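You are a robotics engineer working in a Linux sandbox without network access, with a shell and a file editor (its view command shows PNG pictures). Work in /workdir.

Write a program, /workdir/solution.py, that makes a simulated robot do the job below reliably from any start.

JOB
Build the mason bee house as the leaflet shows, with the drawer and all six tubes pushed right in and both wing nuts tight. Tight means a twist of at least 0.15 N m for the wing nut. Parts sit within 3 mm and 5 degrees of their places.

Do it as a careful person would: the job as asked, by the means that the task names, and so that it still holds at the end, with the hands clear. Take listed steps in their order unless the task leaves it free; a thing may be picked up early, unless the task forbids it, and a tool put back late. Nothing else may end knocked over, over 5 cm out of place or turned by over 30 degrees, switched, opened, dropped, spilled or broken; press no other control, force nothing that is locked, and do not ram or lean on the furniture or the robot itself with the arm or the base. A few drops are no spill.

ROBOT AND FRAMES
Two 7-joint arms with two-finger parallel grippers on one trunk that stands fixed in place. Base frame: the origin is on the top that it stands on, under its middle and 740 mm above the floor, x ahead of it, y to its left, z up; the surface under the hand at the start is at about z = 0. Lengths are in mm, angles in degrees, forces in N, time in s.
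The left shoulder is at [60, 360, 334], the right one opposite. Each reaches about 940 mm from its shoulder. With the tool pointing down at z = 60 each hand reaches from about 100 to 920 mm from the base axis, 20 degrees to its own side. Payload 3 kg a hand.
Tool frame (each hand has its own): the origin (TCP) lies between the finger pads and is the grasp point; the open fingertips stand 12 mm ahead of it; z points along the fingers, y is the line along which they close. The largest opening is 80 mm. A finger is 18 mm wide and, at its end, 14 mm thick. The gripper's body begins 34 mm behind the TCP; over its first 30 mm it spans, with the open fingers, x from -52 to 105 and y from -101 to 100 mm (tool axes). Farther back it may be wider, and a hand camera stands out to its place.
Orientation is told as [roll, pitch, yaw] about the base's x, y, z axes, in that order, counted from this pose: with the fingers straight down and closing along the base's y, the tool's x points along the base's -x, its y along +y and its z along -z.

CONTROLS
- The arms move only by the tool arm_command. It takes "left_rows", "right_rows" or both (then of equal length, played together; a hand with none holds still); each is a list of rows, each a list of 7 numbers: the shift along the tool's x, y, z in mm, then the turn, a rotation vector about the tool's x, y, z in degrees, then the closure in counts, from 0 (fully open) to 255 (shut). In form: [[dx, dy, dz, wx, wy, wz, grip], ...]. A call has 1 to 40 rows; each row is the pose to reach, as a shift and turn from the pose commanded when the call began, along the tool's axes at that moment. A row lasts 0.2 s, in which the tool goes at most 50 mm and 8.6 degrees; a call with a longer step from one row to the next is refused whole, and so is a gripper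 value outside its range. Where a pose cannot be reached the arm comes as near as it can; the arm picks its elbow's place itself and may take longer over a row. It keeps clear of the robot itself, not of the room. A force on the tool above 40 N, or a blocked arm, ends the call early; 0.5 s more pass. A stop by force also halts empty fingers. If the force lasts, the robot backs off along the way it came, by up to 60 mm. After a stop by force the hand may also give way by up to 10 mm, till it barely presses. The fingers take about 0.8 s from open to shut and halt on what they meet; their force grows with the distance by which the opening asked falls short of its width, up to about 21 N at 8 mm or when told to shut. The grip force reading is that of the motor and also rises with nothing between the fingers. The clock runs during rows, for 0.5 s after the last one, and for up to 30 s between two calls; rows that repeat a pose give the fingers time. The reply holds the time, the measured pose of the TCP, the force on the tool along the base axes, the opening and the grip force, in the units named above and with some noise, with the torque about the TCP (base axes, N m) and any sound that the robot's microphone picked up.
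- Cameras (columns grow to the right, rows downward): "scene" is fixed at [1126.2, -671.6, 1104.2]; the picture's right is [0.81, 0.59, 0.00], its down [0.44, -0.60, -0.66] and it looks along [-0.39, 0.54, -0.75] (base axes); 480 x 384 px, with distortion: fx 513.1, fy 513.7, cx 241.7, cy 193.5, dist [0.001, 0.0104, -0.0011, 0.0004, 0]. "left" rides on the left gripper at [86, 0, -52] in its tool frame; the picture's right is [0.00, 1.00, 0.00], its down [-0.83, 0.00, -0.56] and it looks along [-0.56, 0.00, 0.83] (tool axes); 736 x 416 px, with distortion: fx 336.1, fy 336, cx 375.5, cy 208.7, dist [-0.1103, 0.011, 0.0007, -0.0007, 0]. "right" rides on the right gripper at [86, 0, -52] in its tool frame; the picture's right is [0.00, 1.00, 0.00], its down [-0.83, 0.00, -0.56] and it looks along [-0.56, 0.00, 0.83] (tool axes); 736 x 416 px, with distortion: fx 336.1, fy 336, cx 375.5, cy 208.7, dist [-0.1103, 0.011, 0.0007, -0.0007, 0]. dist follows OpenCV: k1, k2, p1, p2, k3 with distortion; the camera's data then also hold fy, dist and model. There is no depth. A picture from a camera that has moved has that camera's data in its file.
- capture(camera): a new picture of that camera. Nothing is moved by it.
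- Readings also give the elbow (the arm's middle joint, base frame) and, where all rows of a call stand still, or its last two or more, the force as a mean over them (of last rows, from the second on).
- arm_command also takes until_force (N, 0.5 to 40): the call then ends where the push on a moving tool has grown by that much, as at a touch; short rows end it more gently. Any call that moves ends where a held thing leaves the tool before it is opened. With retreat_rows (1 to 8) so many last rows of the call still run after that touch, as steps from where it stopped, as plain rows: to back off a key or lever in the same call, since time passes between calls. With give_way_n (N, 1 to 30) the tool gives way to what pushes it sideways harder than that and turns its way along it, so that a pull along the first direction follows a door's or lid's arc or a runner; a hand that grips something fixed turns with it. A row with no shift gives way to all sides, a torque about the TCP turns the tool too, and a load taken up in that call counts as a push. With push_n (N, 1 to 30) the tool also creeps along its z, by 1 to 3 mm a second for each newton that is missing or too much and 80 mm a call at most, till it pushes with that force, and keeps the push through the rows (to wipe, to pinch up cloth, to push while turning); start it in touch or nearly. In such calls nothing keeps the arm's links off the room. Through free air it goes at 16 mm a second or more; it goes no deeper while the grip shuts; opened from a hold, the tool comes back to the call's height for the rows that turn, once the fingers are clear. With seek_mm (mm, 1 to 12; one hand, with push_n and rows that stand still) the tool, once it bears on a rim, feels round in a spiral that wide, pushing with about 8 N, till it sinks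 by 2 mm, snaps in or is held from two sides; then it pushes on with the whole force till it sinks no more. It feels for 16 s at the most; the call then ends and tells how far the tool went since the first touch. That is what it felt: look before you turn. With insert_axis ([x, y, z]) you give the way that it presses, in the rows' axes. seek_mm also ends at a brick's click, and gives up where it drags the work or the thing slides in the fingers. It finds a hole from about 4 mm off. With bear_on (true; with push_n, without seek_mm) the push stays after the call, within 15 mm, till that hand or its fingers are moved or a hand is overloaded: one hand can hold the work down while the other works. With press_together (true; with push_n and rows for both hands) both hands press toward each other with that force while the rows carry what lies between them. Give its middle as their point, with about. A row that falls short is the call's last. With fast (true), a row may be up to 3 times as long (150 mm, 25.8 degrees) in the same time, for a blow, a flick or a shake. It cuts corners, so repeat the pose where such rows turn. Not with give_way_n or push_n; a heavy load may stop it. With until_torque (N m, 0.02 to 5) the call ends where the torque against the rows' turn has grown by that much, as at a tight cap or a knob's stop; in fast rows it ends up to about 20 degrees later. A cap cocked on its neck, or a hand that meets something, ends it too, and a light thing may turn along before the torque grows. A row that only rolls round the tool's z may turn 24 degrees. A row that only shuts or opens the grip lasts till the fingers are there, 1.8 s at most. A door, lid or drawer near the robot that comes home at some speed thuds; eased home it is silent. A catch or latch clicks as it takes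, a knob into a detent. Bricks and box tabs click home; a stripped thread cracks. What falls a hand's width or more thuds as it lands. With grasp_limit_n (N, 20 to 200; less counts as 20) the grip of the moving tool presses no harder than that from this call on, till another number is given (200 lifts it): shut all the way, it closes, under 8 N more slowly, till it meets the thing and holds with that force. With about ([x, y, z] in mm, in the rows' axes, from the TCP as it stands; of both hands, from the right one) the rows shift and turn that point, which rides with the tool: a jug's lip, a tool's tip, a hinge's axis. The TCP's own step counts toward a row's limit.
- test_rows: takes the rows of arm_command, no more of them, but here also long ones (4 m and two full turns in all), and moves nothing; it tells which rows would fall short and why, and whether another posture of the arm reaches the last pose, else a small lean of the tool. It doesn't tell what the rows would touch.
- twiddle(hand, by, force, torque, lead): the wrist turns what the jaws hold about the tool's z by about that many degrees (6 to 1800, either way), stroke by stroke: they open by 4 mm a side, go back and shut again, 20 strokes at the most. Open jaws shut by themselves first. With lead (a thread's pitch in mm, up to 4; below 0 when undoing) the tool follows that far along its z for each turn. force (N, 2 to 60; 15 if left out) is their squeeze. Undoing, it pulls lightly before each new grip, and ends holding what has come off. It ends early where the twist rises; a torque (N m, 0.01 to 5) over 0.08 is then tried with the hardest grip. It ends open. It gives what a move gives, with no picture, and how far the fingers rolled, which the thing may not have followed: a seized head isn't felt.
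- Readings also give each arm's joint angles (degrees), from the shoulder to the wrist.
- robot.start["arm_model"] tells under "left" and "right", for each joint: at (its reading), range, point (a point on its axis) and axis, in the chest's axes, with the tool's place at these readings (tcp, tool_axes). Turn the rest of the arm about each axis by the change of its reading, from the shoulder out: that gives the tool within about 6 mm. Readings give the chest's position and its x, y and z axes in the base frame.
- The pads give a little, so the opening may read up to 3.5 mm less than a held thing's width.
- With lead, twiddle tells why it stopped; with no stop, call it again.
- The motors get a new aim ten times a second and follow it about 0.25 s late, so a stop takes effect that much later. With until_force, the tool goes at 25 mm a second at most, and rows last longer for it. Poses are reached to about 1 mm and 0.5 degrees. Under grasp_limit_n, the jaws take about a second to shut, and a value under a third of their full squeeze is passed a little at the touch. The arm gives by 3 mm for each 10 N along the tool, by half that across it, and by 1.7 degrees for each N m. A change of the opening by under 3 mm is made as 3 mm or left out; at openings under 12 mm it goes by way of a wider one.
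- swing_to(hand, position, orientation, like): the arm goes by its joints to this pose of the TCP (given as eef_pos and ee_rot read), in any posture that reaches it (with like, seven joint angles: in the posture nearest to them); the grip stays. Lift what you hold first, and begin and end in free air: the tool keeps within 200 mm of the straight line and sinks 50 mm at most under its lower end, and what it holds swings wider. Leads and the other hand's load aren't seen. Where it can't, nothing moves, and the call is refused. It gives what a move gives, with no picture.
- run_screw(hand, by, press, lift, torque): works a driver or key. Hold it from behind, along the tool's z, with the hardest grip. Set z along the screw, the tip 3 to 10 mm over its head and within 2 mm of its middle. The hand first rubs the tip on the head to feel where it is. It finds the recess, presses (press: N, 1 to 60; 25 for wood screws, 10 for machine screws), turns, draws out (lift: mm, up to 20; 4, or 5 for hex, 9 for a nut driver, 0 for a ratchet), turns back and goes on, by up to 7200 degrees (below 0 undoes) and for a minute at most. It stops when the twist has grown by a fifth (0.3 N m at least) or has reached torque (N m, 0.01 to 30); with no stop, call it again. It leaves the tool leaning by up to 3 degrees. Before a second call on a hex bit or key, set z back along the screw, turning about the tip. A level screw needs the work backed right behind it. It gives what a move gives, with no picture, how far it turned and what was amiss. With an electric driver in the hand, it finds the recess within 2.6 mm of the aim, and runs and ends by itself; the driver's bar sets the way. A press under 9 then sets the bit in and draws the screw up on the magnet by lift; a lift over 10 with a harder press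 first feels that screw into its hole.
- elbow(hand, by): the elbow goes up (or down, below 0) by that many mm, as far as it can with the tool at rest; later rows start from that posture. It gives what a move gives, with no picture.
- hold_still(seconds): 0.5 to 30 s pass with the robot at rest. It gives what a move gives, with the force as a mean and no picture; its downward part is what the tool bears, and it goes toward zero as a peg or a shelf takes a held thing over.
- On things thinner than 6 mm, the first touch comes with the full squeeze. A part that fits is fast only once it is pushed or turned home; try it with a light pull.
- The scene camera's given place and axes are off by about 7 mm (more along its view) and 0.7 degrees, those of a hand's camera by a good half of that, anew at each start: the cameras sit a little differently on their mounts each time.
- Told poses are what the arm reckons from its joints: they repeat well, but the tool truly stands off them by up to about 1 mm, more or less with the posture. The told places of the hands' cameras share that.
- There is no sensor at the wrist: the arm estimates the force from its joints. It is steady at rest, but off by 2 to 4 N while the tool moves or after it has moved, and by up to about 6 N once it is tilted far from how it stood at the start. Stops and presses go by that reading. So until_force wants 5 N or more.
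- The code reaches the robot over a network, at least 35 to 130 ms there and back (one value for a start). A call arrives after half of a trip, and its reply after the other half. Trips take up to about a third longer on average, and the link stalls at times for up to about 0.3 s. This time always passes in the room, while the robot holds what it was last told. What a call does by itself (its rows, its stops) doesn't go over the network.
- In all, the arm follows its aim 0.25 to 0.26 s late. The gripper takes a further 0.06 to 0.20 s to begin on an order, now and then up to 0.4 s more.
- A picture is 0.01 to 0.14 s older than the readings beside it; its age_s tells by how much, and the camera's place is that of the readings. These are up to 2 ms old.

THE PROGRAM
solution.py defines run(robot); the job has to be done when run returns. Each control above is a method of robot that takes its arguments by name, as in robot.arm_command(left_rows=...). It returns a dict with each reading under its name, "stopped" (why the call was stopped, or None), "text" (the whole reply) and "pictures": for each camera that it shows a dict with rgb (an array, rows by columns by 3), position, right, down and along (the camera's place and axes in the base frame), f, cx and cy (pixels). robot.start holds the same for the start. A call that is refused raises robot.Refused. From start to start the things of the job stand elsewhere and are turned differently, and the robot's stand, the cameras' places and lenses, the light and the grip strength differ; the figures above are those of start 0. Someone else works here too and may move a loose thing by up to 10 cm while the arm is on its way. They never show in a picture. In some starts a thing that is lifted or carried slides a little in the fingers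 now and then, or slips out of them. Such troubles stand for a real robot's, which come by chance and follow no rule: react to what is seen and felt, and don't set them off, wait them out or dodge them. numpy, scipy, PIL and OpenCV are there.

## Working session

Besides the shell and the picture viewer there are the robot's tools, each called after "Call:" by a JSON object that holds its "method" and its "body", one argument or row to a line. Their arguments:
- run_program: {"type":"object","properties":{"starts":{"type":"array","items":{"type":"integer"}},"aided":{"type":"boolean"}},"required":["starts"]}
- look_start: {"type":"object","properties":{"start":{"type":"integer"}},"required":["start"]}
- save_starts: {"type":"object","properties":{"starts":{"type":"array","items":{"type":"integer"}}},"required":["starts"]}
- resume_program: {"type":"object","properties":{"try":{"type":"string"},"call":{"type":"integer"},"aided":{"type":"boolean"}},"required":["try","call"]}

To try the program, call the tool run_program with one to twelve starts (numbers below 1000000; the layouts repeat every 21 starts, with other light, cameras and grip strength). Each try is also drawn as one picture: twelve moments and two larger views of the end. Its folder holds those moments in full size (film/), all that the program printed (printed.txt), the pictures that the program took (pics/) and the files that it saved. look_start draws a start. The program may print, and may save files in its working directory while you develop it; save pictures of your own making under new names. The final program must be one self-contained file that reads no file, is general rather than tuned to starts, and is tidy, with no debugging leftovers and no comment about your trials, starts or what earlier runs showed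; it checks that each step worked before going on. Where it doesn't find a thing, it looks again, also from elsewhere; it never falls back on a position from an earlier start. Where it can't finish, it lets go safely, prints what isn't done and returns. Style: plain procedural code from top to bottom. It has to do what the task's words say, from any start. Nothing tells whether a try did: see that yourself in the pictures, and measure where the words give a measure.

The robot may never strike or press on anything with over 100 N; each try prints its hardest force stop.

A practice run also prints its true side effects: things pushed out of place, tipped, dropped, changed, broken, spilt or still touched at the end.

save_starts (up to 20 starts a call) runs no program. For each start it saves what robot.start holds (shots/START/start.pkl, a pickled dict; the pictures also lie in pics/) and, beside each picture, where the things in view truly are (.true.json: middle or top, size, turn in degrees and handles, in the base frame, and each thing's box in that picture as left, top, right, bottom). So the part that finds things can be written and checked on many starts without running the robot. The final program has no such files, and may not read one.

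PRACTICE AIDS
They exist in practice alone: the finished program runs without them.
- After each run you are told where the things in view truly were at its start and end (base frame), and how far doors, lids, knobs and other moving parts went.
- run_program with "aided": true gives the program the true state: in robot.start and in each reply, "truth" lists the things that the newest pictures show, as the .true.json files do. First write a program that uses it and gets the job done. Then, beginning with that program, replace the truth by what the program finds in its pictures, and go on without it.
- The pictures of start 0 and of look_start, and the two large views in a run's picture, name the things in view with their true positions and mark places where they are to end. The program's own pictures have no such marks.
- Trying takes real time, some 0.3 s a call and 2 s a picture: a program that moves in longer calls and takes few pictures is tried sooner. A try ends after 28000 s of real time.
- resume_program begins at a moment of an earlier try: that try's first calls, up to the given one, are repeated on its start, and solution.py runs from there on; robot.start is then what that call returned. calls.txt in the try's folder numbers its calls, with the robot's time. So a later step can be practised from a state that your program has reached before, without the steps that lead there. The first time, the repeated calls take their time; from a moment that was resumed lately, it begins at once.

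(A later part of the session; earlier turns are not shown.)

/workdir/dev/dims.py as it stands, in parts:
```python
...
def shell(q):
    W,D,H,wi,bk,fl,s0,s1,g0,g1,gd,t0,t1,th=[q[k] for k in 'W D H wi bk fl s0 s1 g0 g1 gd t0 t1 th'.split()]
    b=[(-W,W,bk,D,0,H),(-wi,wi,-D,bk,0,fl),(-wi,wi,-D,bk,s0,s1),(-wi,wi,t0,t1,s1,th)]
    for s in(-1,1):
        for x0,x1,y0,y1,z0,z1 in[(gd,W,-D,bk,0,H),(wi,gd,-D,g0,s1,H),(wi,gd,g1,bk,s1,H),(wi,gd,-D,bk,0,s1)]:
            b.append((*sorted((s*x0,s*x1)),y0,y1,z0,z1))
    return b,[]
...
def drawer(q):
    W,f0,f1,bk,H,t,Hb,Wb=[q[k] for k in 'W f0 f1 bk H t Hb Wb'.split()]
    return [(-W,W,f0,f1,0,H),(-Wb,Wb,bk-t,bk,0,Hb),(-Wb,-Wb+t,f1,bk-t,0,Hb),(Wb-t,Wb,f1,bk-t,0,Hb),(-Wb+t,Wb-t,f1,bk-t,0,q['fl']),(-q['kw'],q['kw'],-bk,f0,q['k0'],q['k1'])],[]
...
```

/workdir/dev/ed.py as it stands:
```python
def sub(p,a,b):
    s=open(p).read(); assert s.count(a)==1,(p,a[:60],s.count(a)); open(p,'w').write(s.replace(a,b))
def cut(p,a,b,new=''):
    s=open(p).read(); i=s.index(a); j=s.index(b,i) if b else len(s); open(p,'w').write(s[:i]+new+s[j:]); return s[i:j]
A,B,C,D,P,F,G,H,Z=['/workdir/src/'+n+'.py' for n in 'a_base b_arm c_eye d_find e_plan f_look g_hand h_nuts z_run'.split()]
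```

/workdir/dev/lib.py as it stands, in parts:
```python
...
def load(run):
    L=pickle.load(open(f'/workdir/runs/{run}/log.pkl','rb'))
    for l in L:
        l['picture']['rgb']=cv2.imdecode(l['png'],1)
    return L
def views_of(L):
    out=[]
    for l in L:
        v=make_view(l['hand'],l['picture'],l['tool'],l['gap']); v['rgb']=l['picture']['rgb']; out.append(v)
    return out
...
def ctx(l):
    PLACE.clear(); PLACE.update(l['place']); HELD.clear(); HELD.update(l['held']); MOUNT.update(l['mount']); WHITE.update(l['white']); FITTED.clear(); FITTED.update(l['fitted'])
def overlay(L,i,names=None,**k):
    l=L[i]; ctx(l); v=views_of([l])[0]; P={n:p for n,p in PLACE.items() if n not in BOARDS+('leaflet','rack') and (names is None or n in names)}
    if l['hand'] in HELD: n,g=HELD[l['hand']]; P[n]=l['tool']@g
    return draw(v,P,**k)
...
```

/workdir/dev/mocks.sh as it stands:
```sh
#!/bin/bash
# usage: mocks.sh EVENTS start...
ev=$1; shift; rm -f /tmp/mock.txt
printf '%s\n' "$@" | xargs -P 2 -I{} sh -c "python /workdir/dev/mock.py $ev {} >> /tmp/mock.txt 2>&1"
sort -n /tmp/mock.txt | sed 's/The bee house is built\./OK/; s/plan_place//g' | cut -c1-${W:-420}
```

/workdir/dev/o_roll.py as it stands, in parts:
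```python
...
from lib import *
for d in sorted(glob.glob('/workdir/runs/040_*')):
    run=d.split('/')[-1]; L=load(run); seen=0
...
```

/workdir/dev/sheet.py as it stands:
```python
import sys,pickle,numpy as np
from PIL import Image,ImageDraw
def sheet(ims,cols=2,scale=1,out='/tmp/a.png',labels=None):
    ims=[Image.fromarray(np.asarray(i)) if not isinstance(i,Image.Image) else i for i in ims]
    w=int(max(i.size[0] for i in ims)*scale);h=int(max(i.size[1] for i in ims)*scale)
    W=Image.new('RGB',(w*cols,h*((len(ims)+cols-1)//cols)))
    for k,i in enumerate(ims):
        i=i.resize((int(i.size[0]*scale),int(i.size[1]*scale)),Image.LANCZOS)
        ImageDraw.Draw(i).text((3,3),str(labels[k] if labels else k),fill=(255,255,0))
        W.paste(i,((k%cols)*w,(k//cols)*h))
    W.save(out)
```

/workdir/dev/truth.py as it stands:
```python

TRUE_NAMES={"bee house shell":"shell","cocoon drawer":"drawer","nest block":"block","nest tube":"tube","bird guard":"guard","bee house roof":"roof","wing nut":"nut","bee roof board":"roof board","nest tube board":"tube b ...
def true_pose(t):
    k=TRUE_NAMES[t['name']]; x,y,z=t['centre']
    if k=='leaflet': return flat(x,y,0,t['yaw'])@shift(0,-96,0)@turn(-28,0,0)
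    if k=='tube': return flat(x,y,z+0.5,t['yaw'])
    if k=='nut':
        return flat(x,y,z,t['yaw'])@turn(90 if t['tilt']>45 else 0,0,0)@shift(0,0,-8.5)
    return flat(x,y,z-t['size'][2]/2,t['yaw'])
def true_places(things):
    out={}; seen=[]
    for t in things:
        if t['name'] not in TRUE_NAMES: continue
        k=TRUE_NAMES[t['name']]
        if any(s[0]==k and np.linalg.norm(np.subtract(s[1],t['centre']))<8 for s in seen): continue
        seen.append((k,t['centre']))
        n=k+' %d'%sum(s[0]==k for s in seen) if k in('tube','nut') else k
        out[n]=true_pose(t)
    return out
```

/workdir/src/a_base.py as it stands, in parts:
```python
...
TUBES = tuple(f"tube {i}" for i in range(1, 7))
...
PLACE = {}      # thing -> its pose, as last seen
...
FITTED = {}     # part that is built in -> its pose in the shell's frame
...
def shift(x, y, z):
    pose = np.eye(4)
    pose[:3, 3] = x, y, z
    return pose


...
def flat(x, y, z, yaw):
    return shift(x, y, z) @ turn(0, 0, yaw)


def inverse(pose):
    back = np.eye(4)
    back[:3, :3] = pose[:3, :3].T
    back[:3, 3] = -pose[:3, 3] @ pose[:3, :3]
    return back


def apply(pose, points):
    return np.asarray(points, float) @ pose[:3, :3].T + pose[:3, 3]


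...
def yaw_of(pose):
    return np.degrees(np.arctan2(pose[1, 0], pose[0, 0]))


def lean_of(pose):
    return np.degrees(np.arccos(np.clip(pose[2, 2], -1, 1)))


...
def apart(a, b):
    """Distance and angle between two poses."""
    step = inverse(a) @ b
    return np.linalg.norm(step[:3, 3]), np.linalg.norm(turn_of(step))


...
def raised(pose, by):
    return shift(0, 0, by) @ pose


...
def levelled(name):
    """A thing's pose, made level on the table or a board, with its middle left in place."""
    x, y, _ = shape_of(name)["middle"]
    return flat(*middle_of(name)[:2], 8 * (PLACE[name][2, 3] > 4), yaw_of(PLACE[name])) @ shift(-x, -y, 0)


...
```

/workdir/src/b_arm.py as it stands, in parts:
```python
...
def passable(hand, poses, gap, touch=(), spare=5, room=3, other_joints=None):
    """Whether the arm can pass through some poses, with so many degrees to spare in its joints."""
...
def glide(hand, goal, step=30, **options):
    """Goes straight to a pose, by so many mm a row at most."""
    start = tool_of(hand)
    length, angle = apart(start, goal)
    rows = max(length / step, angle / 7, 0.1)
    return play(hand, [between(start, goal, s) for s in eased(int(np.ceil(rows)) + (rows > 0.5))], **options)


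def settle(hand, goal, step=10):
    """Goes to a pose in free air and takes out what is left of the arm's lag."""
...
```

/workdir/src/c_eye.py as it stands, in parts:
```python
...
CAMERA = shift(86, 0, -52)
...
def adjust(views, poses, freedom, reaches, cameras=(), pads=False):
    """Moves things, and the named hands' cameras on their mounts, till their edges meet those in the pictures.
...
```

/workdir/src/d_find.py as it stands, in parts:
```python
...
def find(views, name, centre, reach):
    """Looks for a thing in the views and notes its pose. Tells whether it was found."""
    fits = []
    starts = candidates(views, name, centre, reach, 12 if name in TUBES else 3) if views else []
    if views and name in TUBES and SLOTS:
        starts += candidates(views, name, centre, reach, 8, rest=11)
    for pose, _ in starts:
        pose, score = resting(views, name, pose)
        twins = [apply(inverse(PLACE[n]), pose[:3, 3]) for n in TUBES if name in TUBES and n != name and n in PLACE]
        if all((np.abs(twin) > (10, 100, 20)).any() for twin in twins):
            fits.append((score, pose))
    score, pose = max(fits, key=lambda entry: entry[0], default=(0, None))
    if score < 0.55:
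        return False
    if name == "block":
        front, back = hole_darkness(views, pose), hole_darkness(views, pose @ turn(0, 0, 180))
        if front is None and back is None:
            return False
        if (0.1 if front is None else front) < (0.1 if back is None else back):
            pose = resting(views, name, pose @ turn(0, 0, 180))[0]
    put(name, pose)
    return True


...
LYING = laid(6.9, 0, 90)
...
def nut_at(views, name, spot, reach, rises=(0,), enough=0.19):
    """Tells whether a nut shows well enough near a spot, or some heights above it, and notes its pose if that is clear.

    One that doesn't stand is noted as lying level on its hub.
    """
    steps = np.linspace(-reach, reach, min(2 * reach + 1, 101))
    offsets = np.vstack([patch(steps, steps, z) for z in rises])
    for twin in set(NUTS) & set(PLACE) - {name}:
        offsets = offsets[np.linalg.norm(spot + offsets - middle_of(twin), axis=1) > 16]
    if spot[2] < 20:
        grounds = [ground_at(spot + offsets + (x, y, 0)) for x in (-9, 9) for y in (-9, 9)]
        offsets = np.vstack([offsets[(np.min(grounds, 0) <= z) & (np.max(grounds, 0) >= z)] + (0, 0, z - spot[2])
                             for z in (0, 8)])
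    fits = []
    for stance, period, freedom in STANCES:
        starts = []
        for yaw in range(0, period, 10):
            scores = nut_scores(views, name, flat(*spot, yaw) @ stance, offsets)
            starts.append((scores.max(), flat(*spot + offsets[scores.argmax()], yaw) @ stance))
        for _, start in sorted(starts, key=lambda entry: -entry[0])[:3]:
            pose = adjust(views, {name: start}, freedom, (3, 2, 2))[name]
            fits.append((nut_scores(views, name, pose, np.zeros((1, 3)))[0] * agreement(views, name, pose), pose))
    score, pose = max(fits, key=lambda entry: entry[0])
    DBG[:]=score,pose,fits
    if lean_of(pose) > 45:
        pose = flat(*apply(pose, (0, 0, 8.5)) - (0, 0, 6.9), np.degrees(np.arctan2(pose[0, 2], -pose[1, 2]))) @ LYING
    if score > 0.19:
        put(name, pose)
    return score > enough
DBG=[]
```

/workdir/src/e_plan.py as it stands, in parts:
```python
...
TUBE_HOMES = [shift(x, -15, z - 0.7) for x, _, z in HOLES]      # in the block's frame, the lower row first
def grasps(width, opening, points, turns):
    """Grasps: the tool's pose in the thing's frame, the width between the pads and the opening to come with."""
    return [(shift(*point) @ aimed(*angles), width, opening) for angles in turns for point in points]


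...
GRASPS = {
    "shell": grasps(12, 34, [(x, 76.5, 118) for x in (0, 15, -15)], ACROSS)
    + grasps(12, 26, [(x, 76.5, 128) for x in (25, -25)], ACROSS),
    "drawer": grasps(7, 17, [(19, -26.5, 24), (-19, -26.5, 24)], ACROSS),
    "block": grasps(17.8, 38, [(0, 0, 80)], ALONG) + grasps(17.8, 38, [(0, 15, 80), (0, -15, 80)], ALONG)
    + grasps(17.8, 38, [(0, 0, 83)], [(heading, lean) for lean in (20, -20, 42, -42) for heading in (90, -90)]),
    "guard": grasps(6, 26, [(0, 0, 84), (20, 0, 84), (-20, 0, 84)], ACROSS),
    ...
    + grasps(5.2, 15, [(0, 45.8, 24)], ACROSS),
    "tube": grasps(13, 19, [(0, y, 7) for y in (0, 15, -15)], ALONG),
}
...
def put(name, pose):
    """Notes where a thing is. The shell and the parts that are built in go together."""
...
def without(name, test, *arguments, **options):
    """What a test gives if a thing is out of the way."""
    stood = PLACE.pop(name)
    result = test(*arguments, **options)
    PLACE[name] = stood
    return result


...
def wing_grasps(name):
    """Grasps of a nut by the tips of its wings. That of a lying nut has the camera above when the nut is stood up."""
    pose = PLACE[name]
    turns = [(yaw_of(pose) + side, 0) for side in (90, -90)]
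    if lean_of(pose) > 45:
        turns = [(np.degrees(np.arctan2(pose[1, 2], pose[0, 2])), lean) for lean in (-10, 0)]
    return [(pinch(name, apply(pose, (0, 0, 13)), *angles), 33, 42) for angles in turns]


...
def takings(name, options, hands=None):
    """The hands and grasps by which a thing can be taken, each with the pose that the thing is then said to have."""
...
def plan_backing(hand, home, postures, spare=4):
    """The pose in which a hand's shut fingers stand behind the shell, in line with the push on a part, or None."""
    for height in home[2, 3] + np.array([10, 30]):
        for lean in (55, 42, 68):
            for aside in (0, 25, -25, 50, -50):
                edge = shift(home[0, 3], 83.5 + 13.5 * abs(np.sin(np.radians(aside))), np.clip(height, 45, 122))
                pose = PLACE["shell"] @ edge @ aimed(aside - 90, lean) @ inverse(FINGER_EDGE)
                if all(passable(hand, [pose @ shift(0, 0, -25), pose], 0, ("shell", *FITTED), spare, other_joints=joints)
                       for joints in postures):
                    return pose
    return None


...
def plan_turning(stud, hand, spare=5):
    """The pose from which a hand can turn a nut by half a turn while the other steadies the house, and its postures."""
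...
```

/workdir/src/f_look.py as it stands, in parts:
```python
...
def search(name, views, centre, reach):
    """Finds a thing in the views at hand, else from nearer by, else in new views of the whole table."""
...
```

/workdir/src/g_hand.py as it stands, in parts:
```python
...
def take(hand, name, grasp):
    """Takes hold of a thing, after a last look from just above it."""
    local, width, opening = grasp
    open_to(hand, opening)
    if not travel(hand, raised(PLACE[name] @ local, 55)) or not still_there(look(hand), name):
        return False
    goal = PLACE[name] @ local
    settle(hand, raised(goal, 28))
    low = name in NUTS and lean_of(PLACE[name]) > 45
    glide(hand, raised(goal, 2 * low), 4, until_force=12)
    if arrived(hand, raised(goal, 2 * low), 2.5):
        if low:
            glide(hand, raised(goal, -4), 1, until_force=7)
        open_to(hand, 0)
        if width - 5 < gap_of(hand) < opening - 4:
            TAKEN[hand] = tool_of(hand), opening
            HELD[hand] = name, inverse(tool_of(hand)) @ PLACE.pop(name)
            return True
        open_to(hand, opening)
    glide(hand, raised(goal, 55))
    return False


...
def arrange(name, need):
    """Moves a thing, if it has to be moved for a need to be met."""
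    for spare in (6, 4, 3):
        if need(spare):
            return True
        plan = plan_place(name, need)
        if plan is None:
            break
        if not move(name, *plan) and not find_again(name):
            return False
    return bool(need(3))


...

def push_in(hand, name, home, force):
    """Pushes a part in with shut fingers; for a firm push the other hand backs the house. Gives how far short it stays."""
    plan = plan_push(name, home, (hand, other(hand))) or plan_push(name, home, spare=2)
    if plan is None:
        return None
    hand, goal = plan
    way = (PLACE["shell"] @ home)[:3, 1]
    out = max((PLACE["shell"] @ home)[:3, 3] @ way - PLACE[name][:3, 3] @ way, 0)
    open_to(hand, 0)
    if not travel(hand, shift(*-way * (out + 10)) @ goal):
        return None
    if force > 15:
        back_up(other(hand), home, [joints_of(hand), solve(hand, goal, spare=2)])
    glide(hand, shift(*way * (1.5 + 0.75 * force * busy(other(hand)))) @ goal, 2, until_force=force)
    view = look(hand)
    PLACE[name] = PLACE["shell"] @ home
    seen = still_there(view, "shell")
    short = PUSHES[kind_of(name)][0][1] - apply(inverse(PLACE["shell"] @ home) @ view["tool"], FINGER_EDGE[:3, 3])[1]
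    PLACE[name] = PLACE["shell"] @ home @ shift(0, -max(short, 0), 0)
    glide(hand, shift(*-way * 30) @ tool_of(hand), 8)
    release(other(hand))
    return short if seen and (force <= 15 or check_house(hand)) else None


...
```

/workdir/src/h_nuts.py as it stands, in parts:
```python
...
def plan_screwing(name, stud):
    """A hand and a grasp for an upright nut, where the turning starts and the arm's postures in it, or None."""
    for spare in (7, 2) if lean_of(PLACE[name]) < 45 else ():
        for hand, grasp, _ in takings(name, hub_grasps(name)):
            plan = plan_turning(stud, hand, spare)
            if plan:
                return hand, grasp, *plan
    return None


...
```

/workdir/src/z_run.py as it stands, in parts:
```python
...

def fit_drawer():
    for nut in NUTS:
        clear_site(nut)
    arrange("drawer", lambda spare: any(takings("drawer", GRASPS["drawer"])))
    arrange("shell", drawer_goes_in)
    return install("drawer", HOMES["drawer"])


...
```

View /tmp/a.png

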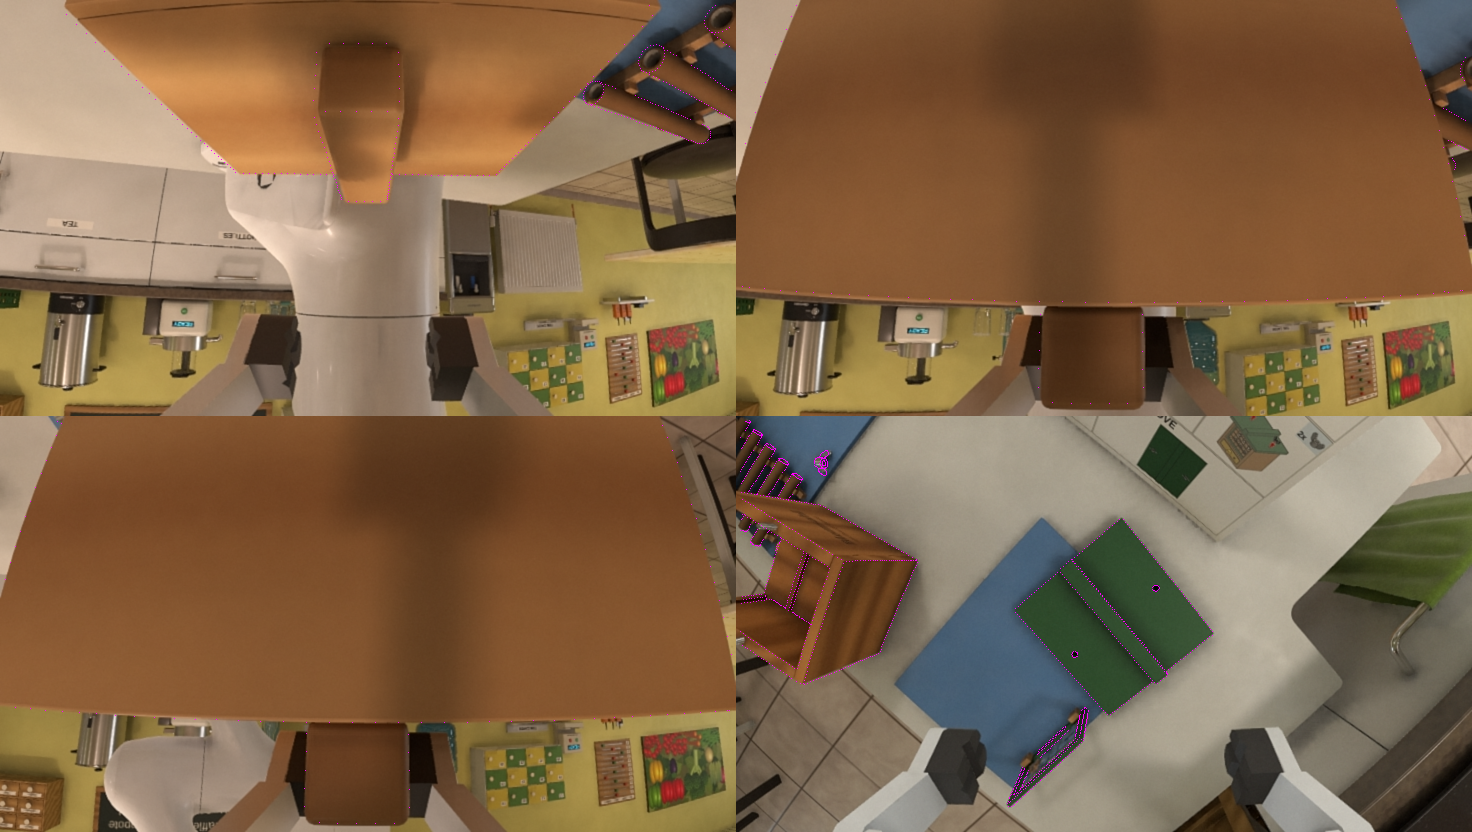

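```bash
cd /workdir && python3 - <<'E'
import sys; sys.path.insert(0,'dev')
from ed import *
sub(D,"    DBG[:]=score,pose,fits\n",""); sub(D,"DBG=[]\n","")
sub(P,"for lean in (20, -20, 42, -42) for heading in (90, -90)]),","for lean in (-20, -42) for heading in (90, -90)]),")
sub(P,'''    "tube": grasps(13, 19, [(0, y, 7)''','''    "block": GRASPS["block"] + grasps(17.8, 38, [(0, 0, 83)], [(heading, lean) for lean in (20, 42) for heading in (90, -90)]),
    "tube": grasps(13, 19, [(0, y, 7)''')
sub(P,'''    for lean in (55, 42, 68):
        for y in (-72, 72):''','''    for lean in (55, 42, 68, 30):
        for y in (-72, 72):''')
sub(P,"for lean in (-10, 0)]","for lean in (0, -10)]")
sub(H,"            plan = plan_turning(stud, hand, spare)\n","            plan = without(name, plan_turning, stud, hand, spare)\n")
sub(G,"glide(hand, raised(goal, -4), 1, until_force=7)","glide(hand, raised(goal, -7), 1, until_force=7)")
sub(G,'''        if plan is None:
            break
        if not move''','''        if plan is None or all(np.less(apart(PLACE[name], plan[0]), (4, 3))):
            break
        if not move''')
sub(G,'''    goal = PLACE[name] @ local
    settle(''','''    goal = PLACE[name] @ local
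    if not passable(hand, [raised(goal, 28), goal], opening, (name,), 1, 0.5):
        return False
    settle(''')
sub(Z,'''    arrange("drawer", lambda spare: any(takings("drawer", GRASPS["drawer"])))
''','''    bring_near("drawer")
''')
sub(Z,'''def fit_drawer():''','''def bring_near(name):
    """Moves a part that can't be taken by a grasp that does for building it in."""
    arrange(name, lambda spare: any(takings(name, GRASPS[name])))


def fit_drawer():''')
sub(Z,'''    if name == "block":
        arrange(''','''    if name == "block":
        bring_near("block")
        arrange(''')
E
grep -n "nut_at\|still_there" dev/mock.py | cut -c1-200; timeout 570 dev/mocks.sh - 16 18 17 19 20 15 7 6
```

```text
107:def still_there(view,n):
119:def nut_at(views,n,spot,reach,rises=(0,)):
6/6 OK c678 80s end(486,-86,17) | (nut 1)(506,-240,-27); (shell)(492,-107,15); (nut 1)(506,-240,3); (nut 2)(404,-308,137); travel(left) failed in steady
7/7 OK c681 51s end(465,-37,17) | (nut 1)(501,-224,122); (shell)(470,-58,15); (nut 1)(501,-224,62); (nut 2)(416,-241,130)
15/15 OK c670 50s end(458,-41,17) | (shell)(462,-57,90); (shell)(462,-57,15); (nut 2)(408,-241,133)
16/16 OK c658 62s end(492,-36,13) | (nut 1)(510,-190,55); (shell)(497,-57,15); (nut 1)(510,-190,25); travel(left) failed in steady
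17/17 OK c653 59s end(536,63,-0) | (shell)(519,59,-105); (shell)(536,42,-0); (nut 1)(498,-90,8); travel(left) failed in steady
18/18 OK c671 65s end(492,-120,-28) | (shell)(481,-138,-30)10s; (nut 1)(313,-157,-142); travel(left) failed in steady
19/19 OK c622 43s end(464,-35,73) | (shell)(485,-41,75); (nut 2)(447,-241,87)
20/20 OK c674 76s end(530,-37,2) | (nut 2)None13s; arrange(nut 2) failed; (shell)(530,-58,-0); (nut 1)(510,-241,134); (nut 2)(408,-241,56); travel(right) failed in steady
```

```bash
cd /workdir && python3 - <<'E'
import sys; sys.path.insert(0,'dev')
from ed import *
sub(D,'''    if score > 0.19:
        put(name, pose)''','''    if spot[2] < 20:
        pose = raised(pose, 8 * (apply(pose, (0, 0, 8.5))[2] > 11.5) - apply(pose, (0, 0, 8.5))[2] + (8.5, 6.9)[lying])
    if score > 0.19:
        put(name, pose)''')
cut(D,"    if lean_of(pose) > 45:\n        pose = flat(","    if score > 0.19:",'''    upright = lean_of(pose) < 45
    x, y, z = apply(pose, (0, 0, 8.5)) - (0, 0, 8.5 if upright else 6.9)
    yaw = yaw_of(pose) if upright else np.degrees(np.arctan2(pose[0, 2], -pose[1, 2]))
    pose = flat(x, y, z if z > 20 else 8 * (z > 4), yaw) @ (np.eye(4) if upright else LYING)
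''')
E
sed -n 4,34p runs/040_start110/full.txt | cut -c1-120; echo; sed -n 46,70p runs/040_start121/full.txt | cut -c1-120; echo; sed -n 86,102p runs/040_start109/full.txt | cut -c1-120; grep -h "push_in" runs/040_*/full.txt | awk '{print $1,$3}' | sed 's/push_in(//' | tr '\n' ' ' | sed 's/right,/r /g; s/left,/l /g' | cut -c1-1500;  grep -h "push_in" runs/040_*/full.txt | sed 's/.*= //; s/ c.*//' | tr '\n' ' '
```

```text
plan_place shell (468.5,42.7,0.3|-0.0 0.0 -105.3) -> (513.5,59.4,0.0|0.0 0.0 -75.0) left lift 7 3s
  v10 shell (0.5,-0.1,-0.2|0.1 0.1 0.1) 0.85
  v11 shell (0.2,-0.0,-0.1|-0.1 0.1 -0.2) 0.88
move(shell,left) -> True c65
  v12 drawer (0.6,-0.5,-0.1|-0.1 0.1 -0.0) 0.73
  v13 held drawer (-0.3,-0.3,0.8|-0.7 -0.3 0.0) 0.75
  v14 held drawer (-0.0,0.0,-0.1|0.0 0.1 0.1) 0.75
  v14 shell (0.4,0.8,0.2|0.1 -0.2 -0.3) 0.79
  v15 held drawer (0.0,-0.0,0.1|-0.0 -0.1 0.0) 0.76
  v15 shell (3.0,0.8,-0.2|0.0 0.2 0.5) 0.90
  v16 held drawer (0.0,0.0,-0.2|-0.0 0.1 -0.0) 0.71
  v16 shell (3.5,4.9,-0.1|-0.0 0.1 1.9) 0.95
enter(left,drawer) -> False c105
  v17 held drawer (-0.0,-0.0,0.1|-0.0 -0.1 0.0) 0.74
  v17 shell (-6.4,-0.6,0.2|-0.0 -0.1 -0.5) 0.74
  v18 held drawer (0.0,-0.0,0.1|-0.0 -0.1 0.0) 0.75
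  v18 shell (2.7,0.4,-0.1|0.1 0.0 0.4) 0.92
  v19 held drawer (0.0,0.1,0.0|0.2 0.0 0.0) 0.73
  v19 shell (0.1,3.8,-0.1|0.2 -0.1 1.7) 0.92
enter(left,drawer) -> False c127
  v20 held drawer (-0.0,0.0,-0.1|0.1 -0.0 0.0) 0.74
  v20 shell (-2.1,-0.1,0.1|-0.2 0.1 0.3) 0.81
  v21 held drawer (0.0,-0.1,0.1|-0.1 -0.1 -0.0) 0.72
  v21 shell (-0.4,-0.4,0.0|0.0 -0.2 -0.6) 0.92
  v22 held drawer (-0.0,-0.0,-0.2|-0.1 0.1 0.0) 0.81
  v22 shell (0.0,0.5,-0.1|0.2 0.1 0.4) 0.82
enter(left,drawer) -> True c150
  v23 drawer (0.3,2.4,-0.2|0.2 0.0 0.3) 0.87
  v24 shell (-0.3,2.2,0.0|-0.2 0.0 0.1) 0.77
push_in(left,drawer) = 1.2 c162
MARK drawer call=162 t=250.9

  v55 tube 1 (-0.0,-0.5,-0.1|-0.0 0.0 -0.1) 0.87
  v56 held tube 1 (0.2,0.3,-0.0|0.0 0.0 0.1) 0.93
  v57 held tube 1 (-0.0,0.1,-0.0|0.0 0.0 -0.1) 0.99
  v57 shell (0.5,0.1,-1.1|-0.1 -1.5 0.1) 0.72
  v58 held tube 1 (0.1,-0.0,-0.0|0.0 0.0 -0.0) 0.98
  v58 shell (-0.5,-1.0,0.4|-0.6 0.4 0.3) 0.68
  v59 held tube 1 (0.2,-0.0,-0.0|0.0 0.0 -0.2) 0.95
  v59 shell (-0.4,4.8,-0.1|-0.3 0.4 0.2) 0.50
enter(right,tube 1) -> False c299
  v60 held tube 1 (0.0,0.1,-0.0|0.0 0.0 -0.0) 1.00
  v60 shell (-1.0,0.6,0.4|-0.7 -0.2 0.1) 0.57
  v61 held tube 1 (-0.0,-0.1,-0.0|0.0 0.0 0.0) 0.98
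  v61 shell (1.0,-2.4,1.3|-1.9 -0.5 -0.1) 0.67
  v62 held tube 1 (0.1,0.0,-0.0|0.0 0.0 -0.2) 0.92
  v62 shell (1.2,4.2,0.1|-1.0 -0.2 -0.2) 0.67
enter(right,tube 1) -> False c321
  v63 held tube 1 (0.0,0.0,-0.0|0.0 0.0 0.0) 1.00
  v63 shell (0.7,-0.4,0.3|-0.9 -0.2 -0.3) 0.74
  v64 held tube 1 (-0.0,-0.1,-0.0|0.0 0.0 0.0) 0.94
  v64 shell (0.5,-2.0,0.8|-1.3 -0.3 0.3) 0.68
  v65 held tube 1 (0.0,0.0,-0.0|0.0 0.0 -0.0) 0.91
  v65 shell (0.9,-2.5,0.8|-1.2 -0.3 -0.5) 0.65
enter(right,tube 1) -> True c344
  v66 tube 1 (1.1,-1.2,-0.2|0.1 -0.0 0.2) 0.71
  v67 shell (0.1,0.0,0.4|-0.1 0.9 0.8) 0.61

  v54 held tube 5 (0.1,0.0,-0.0|0.0 -0.0 -0.5) 0.87
  v55 held tube 5 (-0.0,-3.7,-0.0|0.0 0.0 0.1) 0.86
  v55 shell (0.3,0.1,-0.4|0.2 -0.1 -0.3) 0.79
  v56 held tube 5 (-0.0,-0.2,-0.0|0.0 -0.0 -0.1) 0.82
  v56 shell (0.1,-0.1,0.0|-0.0 0.0 0.2) 0.72
  v57 held tube 5 (-0.0,-2.0,-0.0|0.0 -0.0 0.0) 0.84
  v57 shell (-0.0,-0.0,-0.3|-0.1 -0.0 -0.1) 0.61
enter(right,tube 5) -> False c394
  v58 held tube 5 (-0.0,-0.5,-0.0|0.0 -0.0 0.0) 0.85
  v58 shell (-0.5,0.2,-0.5|0.1 -0.1 0.0) 0.80
  v59 held tube 5 (0.0,-1.2,-0.0|0.0 -0.0 -0.0) 0.84
  v59 shell (0.7,-0.0,0.1|-0.0 -0.0 0.1) 0.73
  v60 held tube 5 (-0.1,-1.3,-0.0|0.0 -0.0 0.2) 0.82
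  v60 shell (0.3,-0.5,0.1|-0.2 -0.3 -0.0) 0.67
enter(right,tube 5) -> True c417
  v61 tube 5 (-0.1,11.0,-0.0|0.0 0.0 -0.1) 0.72
  v62 shell (-0.2,-0.2,0.1|-0.2 -0.0 0.0) 0.65
l drawer) 1.0 r tube = r tube = r tube = r tube = r tube = r tube = l drawer) 1.1 r tube = r tube = r tube = r tube = r tube = r tube = l drawer) 1.2 r tube = r tube = r tube = r tube = r tube = r tube = l drawer) 2.4 l drawer) 1.2 r tube = r tube = r tube = r tube = r tube = r tube = l drawer) 0.2 r tube = r tube = r tube = r tube = r tube = r tube = l drawer) 1.0 r tube = r tube = r tube = r tube = r tube = r tube = l drawer) 1.0 r tube = r tube = r tube = r tube = r tube = r tube = l drawer) 1.2 
1.0 -0.4 -0.8 -1.1 -1.3 -1.0 -1.1 1.1 -0.7 -0.5 -1.2 -1.1 -1.3 -0.4 1.2 -0.4 -0.6 -0.8 -0.8 -0.6 -0.8 2.4 1.2 -0.6 -1.0 -0.9 -0.3 -0.8 -0.9 0.2 -1.1 -1.3 -1.0 -1.1 -1.0 -1.0 1.0 -0.9 -0.9 -0.9 -1.1 -1.2 -0.9 1.0 -1.9 -1.6 -0.5 -1.1 -1.1 -0.7 1.2 
```

```bash
cd /workdir && cat > /tmp/v.py <<'E'
import sys; sys.path.insert(0,'/workdir/dev')
from lib import *
def after(L,i,k=1):
    l=dict(L[i]); l['place']=L[i+1]['place']; L2=[l]; return overlay(L2,0,['shell'])
L=load('040_start110'); ims=[after(L,i) for i in (14,15,21)]
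L=load('040_start121'); ims+=[after(L,i) for i in (57,58,61)]
cv2.imwrite('/tmp/a.png',np.vstack([np.hstack([ims[k],ims[k+3]]) for k in range(3)])[...,::-1])
E
python /tmp/v.py; sed -n 34,45p runs/040_start121/full.txt
```

```text
  v49 block (0.0,0.6,0.0|0.1 0.0 -0.1) 0.80
  v50 held block (-0.3,0.1,0.4|0.2 0.0 -0.1) 0.85
  v51 held block (-0.2,-0.1,0.1|-0.1 0.1 0.0) 0.85
  v51 shell (-1.1,0.4,-1.8|-0.1 -0.5 0.3) 0.77
  v52 held block (-0.0,-0.0,0.0|0.0 -0.0 0.0) 0.86
  v52 shell (0.1,0.2,0.0|0.1 -0.1 0.0) 0.72
  v53 held block (0.0,-0.0,-0.0|-0.0 -0.0 -0.0) 0.86
  v53 shell (0.8,-1.0,0.0|-0.3 -0.3 0.5) 0.70
enter(right,block) -> True c256
  v54 shell (1.5,1.2,1.3|0.4 0.4 -0.8) 0.79
short_of_home(block) = 1.7 c261
MARK block call=261 t=409.4
```

View /tmp/a.png

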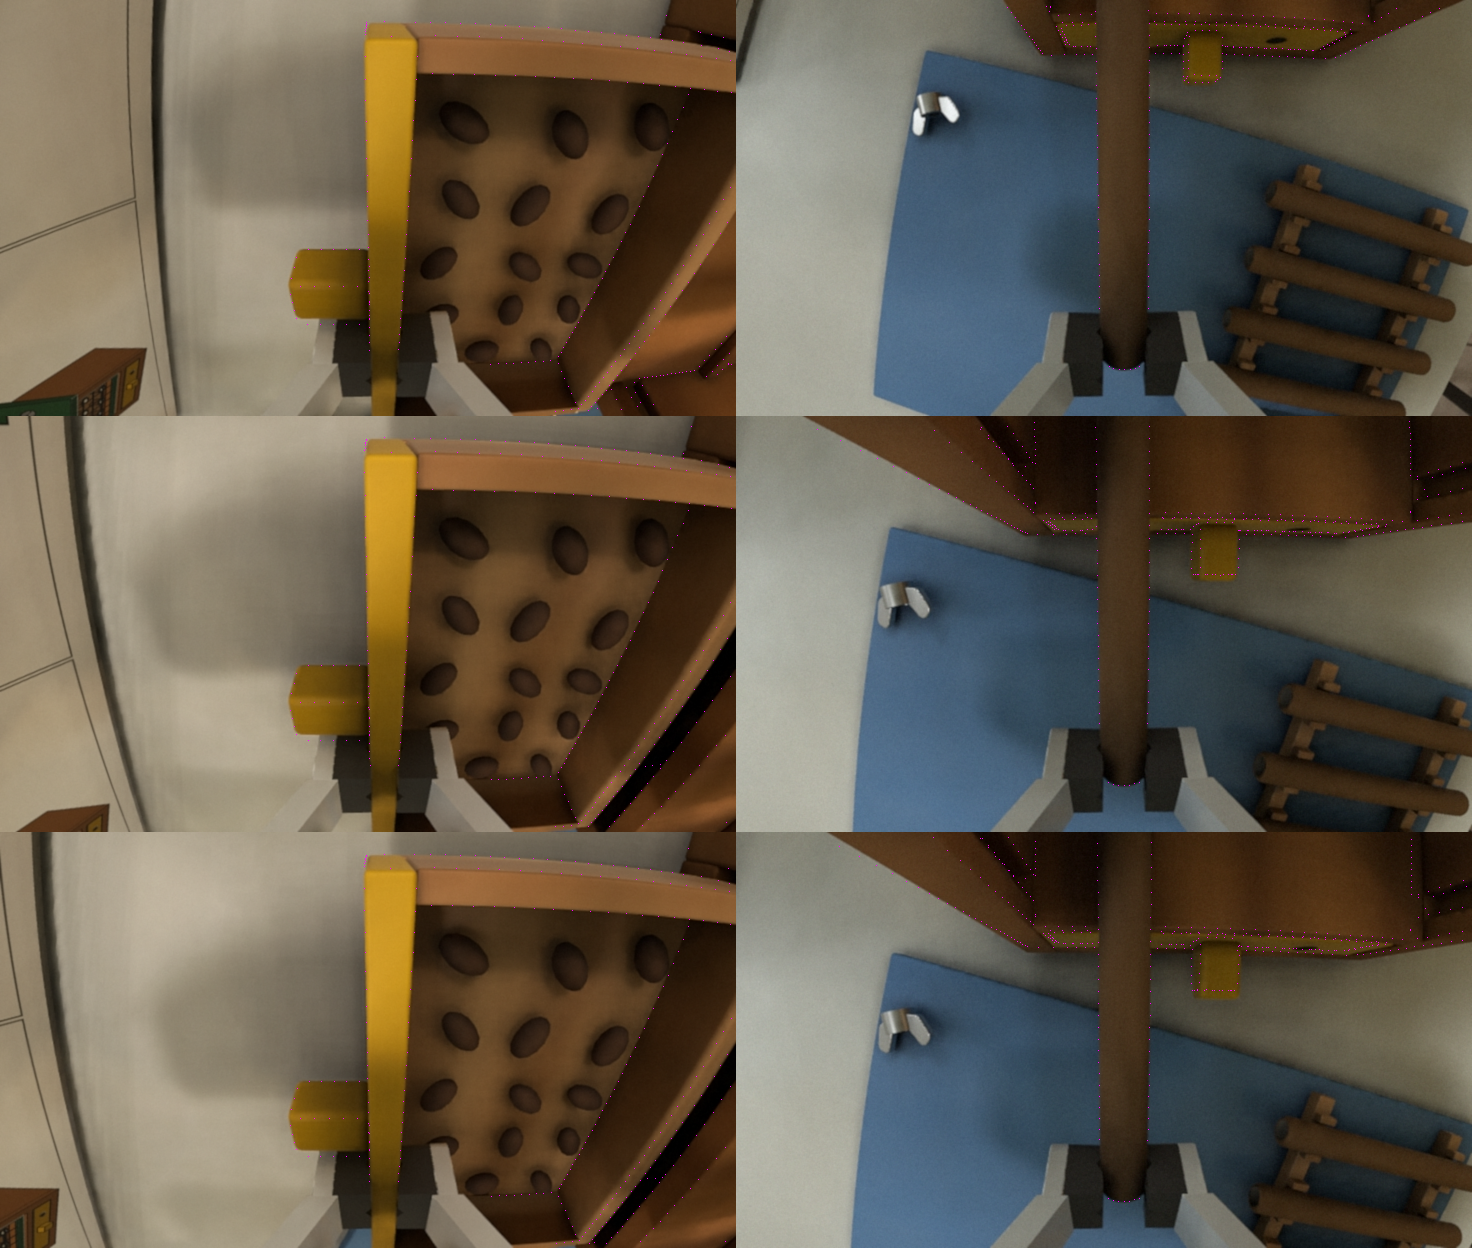

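```bash
cd /workdir && cat > dev/o_spread.py <<'E'
import sys,re; sys.path.insert(0,'/workdir/dev')
from lib import *
POL={'now':((10,10,.3,.3,.3,10),1),'lev':((10,10,.3,.03,.03,10),1),'levz':((10,10,.03,.03,.03,10),1),'nodr':((10,10,.3,.03,.03,10),0),'nodrz':((10,10,.03,.03,.03,10),0)}
res={k:[] for k in POL}
for d in sorted(glob.glob('/workdir/runs/040_*')):
    run=d.split('/')[-1]; L=load(run); T=open(d+'/full.txt').read()
    for m in re.finditer(r'  v(\d+) held (tube \d).*\n  v\d+ shell.*\n  v(\d+) held tube.*\n  v\d+ shell.*\n  v(\d+) held tube.*\n  v\d+ shell.*\nenter.* -> (\w+)',T):
        ids=[int(m[k]) for k in (1,3,4)]; n=m[2]; V=views_of([L[i] for i in ids]); row=''
        for k,(fr,dr) in POL.items():
            xs=[]
            for i,v in zip(ids,V):
                ctx(L[i]); PLACE['shell']=L[i+1]['place']['shell']; st=levelled('shell')
                if not dr: FITTED.pop('drawer')
                PLACE['shell']=adjust([v],{'shell':st},fr,(5,3,2,2))['shell']
                hole=levelled('shell')@FITTED['block']@TUBE_HOMES[TUBES.index(n)]@shift(0,-35,0)
                if i==ids[0]: ref=inverse(hole)
                xs.append(apply(ref,hole[:3,3])[0])
                if i==ids[2]:
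                    g=L[i+1]['held'].get(L[i]['hand']) or L[i]['held'][L[i]['hand']]
                    tip=apply(inverse(hole)@L[i]['tool']@L[i]['held'][L[i]['hand']][1],(0,60,0))
            if m[5]=='True': res[k].append((xs[1]-xs[0],xs[2]-xs[1]))
            row+=f" {k} {xs[1]-xs[0]:5.1f}{xs[2]-xs[1]:5.1f}"
        if m[5]=='False' or run[-3:]=='121': print(run[-3:],n,m[5],row)
for k,r in res.items(): r=np.array(r); print(k,len(r),r.mean(0).round(2),r.std(0).round(2),np.abs(r).max(0).round(1))
E
python dev/o_spread.py; for d in runs/040_* ; do python - $d <<'E'
import sys,re; sys.path.insert(0,'/workdir/dev')
from lib import *
d=sys.argv[1]; L=pickle.load(open(d+'/log.pkl','rb')); T=open(d+'/full.txt').read()
m=re.search(r'  v(\d+) held drawer.*\n  v\d+ shell(.*)\n  v\d+ held drawer.*\n  v\d+ shell(.*)\n  v\d+ held drawer.*\n  v\d+ shell(.*)',T); l=L[int(m[1])]
print(d[-3:],'cam x %.0f'%(inverse(l['held'][l['hand']][1])@CAMERA)[0,3],m[2],m[3],m[4])
E
done
```

```text
109 tube 5 False  now   0.3 -0.1 lev   0.1 -0.1 levz   0.1  0.0 nodr   0.0 -0.2 nodrz  -0.0 -0.0
121 tube 1 False  now   0.2 -1.1 lev   0.1  0.3 levz   0.7 -0.3 nodr   0.6  0.5 nodrz   0.8  0.3
121 tube 1 False  now   0.2  0.9 lev   0.2  1.2 levz   0.2  1.3 nodr  -0.2  1.3 nodrz  -0.3  1.3
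121 tube 1 True  now   0.3 -0.1 lev   0.0  0.1 levz   0.2  0.0 nodr   0.2  0.3 nodrz   0.2  0.2
121 tube 2 True  now   0.4 -0.1 lev   0.3 -0.0 levz   0.9 -0.8 nodr  -0.4 -0.0 nodrz   0.1 -0.8
121 tube 3 True  now   0.1 -0.5 lev  -0.0 -0.4 levz  -0.1 -0.4 nodr  -0.3 -0.4 nodrz  -0.3 -0.3
121 tube 4 True  now   0.2 -0.4 lev   0.2 -0.3 levz   0.2 -0.3 nodr   0.0 -0.3 nodrz  -0.1 -0.4
121 tube 5 True  now   0.6  0.2 lev   0.7  0.1 levz   0.4  0.3 nodr   0.5  0.0 nodrz   0.2  0.2
121 tube 6 True  now   0.5  0.3 lev   0.5  0.3 levz   0.4  0.4 nodr   0.3  0.3 nodrz   0.3  0.3
now 42 [0.1  0.02] [0.37 0.33] [0.8 0.8]
lev 42 [ 0.07 -0.  ] [0.3  0.27] [0.7 0.8]
levz 42 [0.02 0.02] [0.39 0.34] [1.  0.8]
nodr 42 [0.11 0.02] [0.31 0.28] [0.6 0.8]
nodrz 42 [0.09 0.06] [0.32 0.37] [0.7 0.9]
108 cam x 104  (-0.7,0.7,-0.5|0.0 0.0 0.0) 0.89  (-0.8,-1.4,0.5|-0.1 0.0 0.7) 0.78  (0.5,0.2,0.0|-0.1 -0.1 -0.1) 0.83
109 cam x 104  (-0.7,0.3,-0.7|-0.2 0.1 0.1) 0.89  (-0.3,-0.1,0.3|0.1 0.2 0.1) 0.81  (-0.1,-0.4,-0.2|-0.3 -0.3 0.1) 0.80
110 cam x -67  (0.4,0.8,0.2|0.1 -0.2 -0.3) 0.79  (3.0,0.8,-0.2|0.0 0.2 0.5) 0.90  (3.5,4.9,-0.1|-0.0 0.1 1.9) 0.95
111 cam x 103  (-0.6,0.4,0.4|-0.1 0.0 0.2) 0.89  (0.0,0.3,-0.2|-0.1 0.0 -0.0) 0.83  (0.2,-1.1,0.1|-0.2 -0.2 0.0) 0.87
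112 cam x 104  (-1.5,1.5,0.3|0.1 0.1 -0.1) 0.88  (-0.2,-0.7,0.0|-0.0 0.1 0.3) 0.69  (-0.1,-0.4,0.1|-0.2 -0.2 0.2) 0.87
113 cam x 103  (0.0,1.0,-0.1|0.1 0.1 0.0) 0.84  (-0.6,-0.0,-0.1|-0.1 -0.0 0.2) 0.84  (0.1,0.3,-0.0|0.1 0.1 -0.2) 0.85
121 cam x 103  (-0.8,0.5,0.2|-0.1 0.2 0.1) 0.87  (-0.3,-0.0,-0.1|0.2 0.0 0.1) 0.87  (0.2,-0.1,0.2|-0.2 -0.1 -0.1) 0.82
123 cam x 103  (-0.5,0.7,-0.1|-0.1 -0.0 0.2) 0.76  (-0.1,-0.1,-0.0|0.0 0.0 0.0) 0.72  (-0.3,-1.0,0.2|-0.3 -0.2 0.1) 0.86
```

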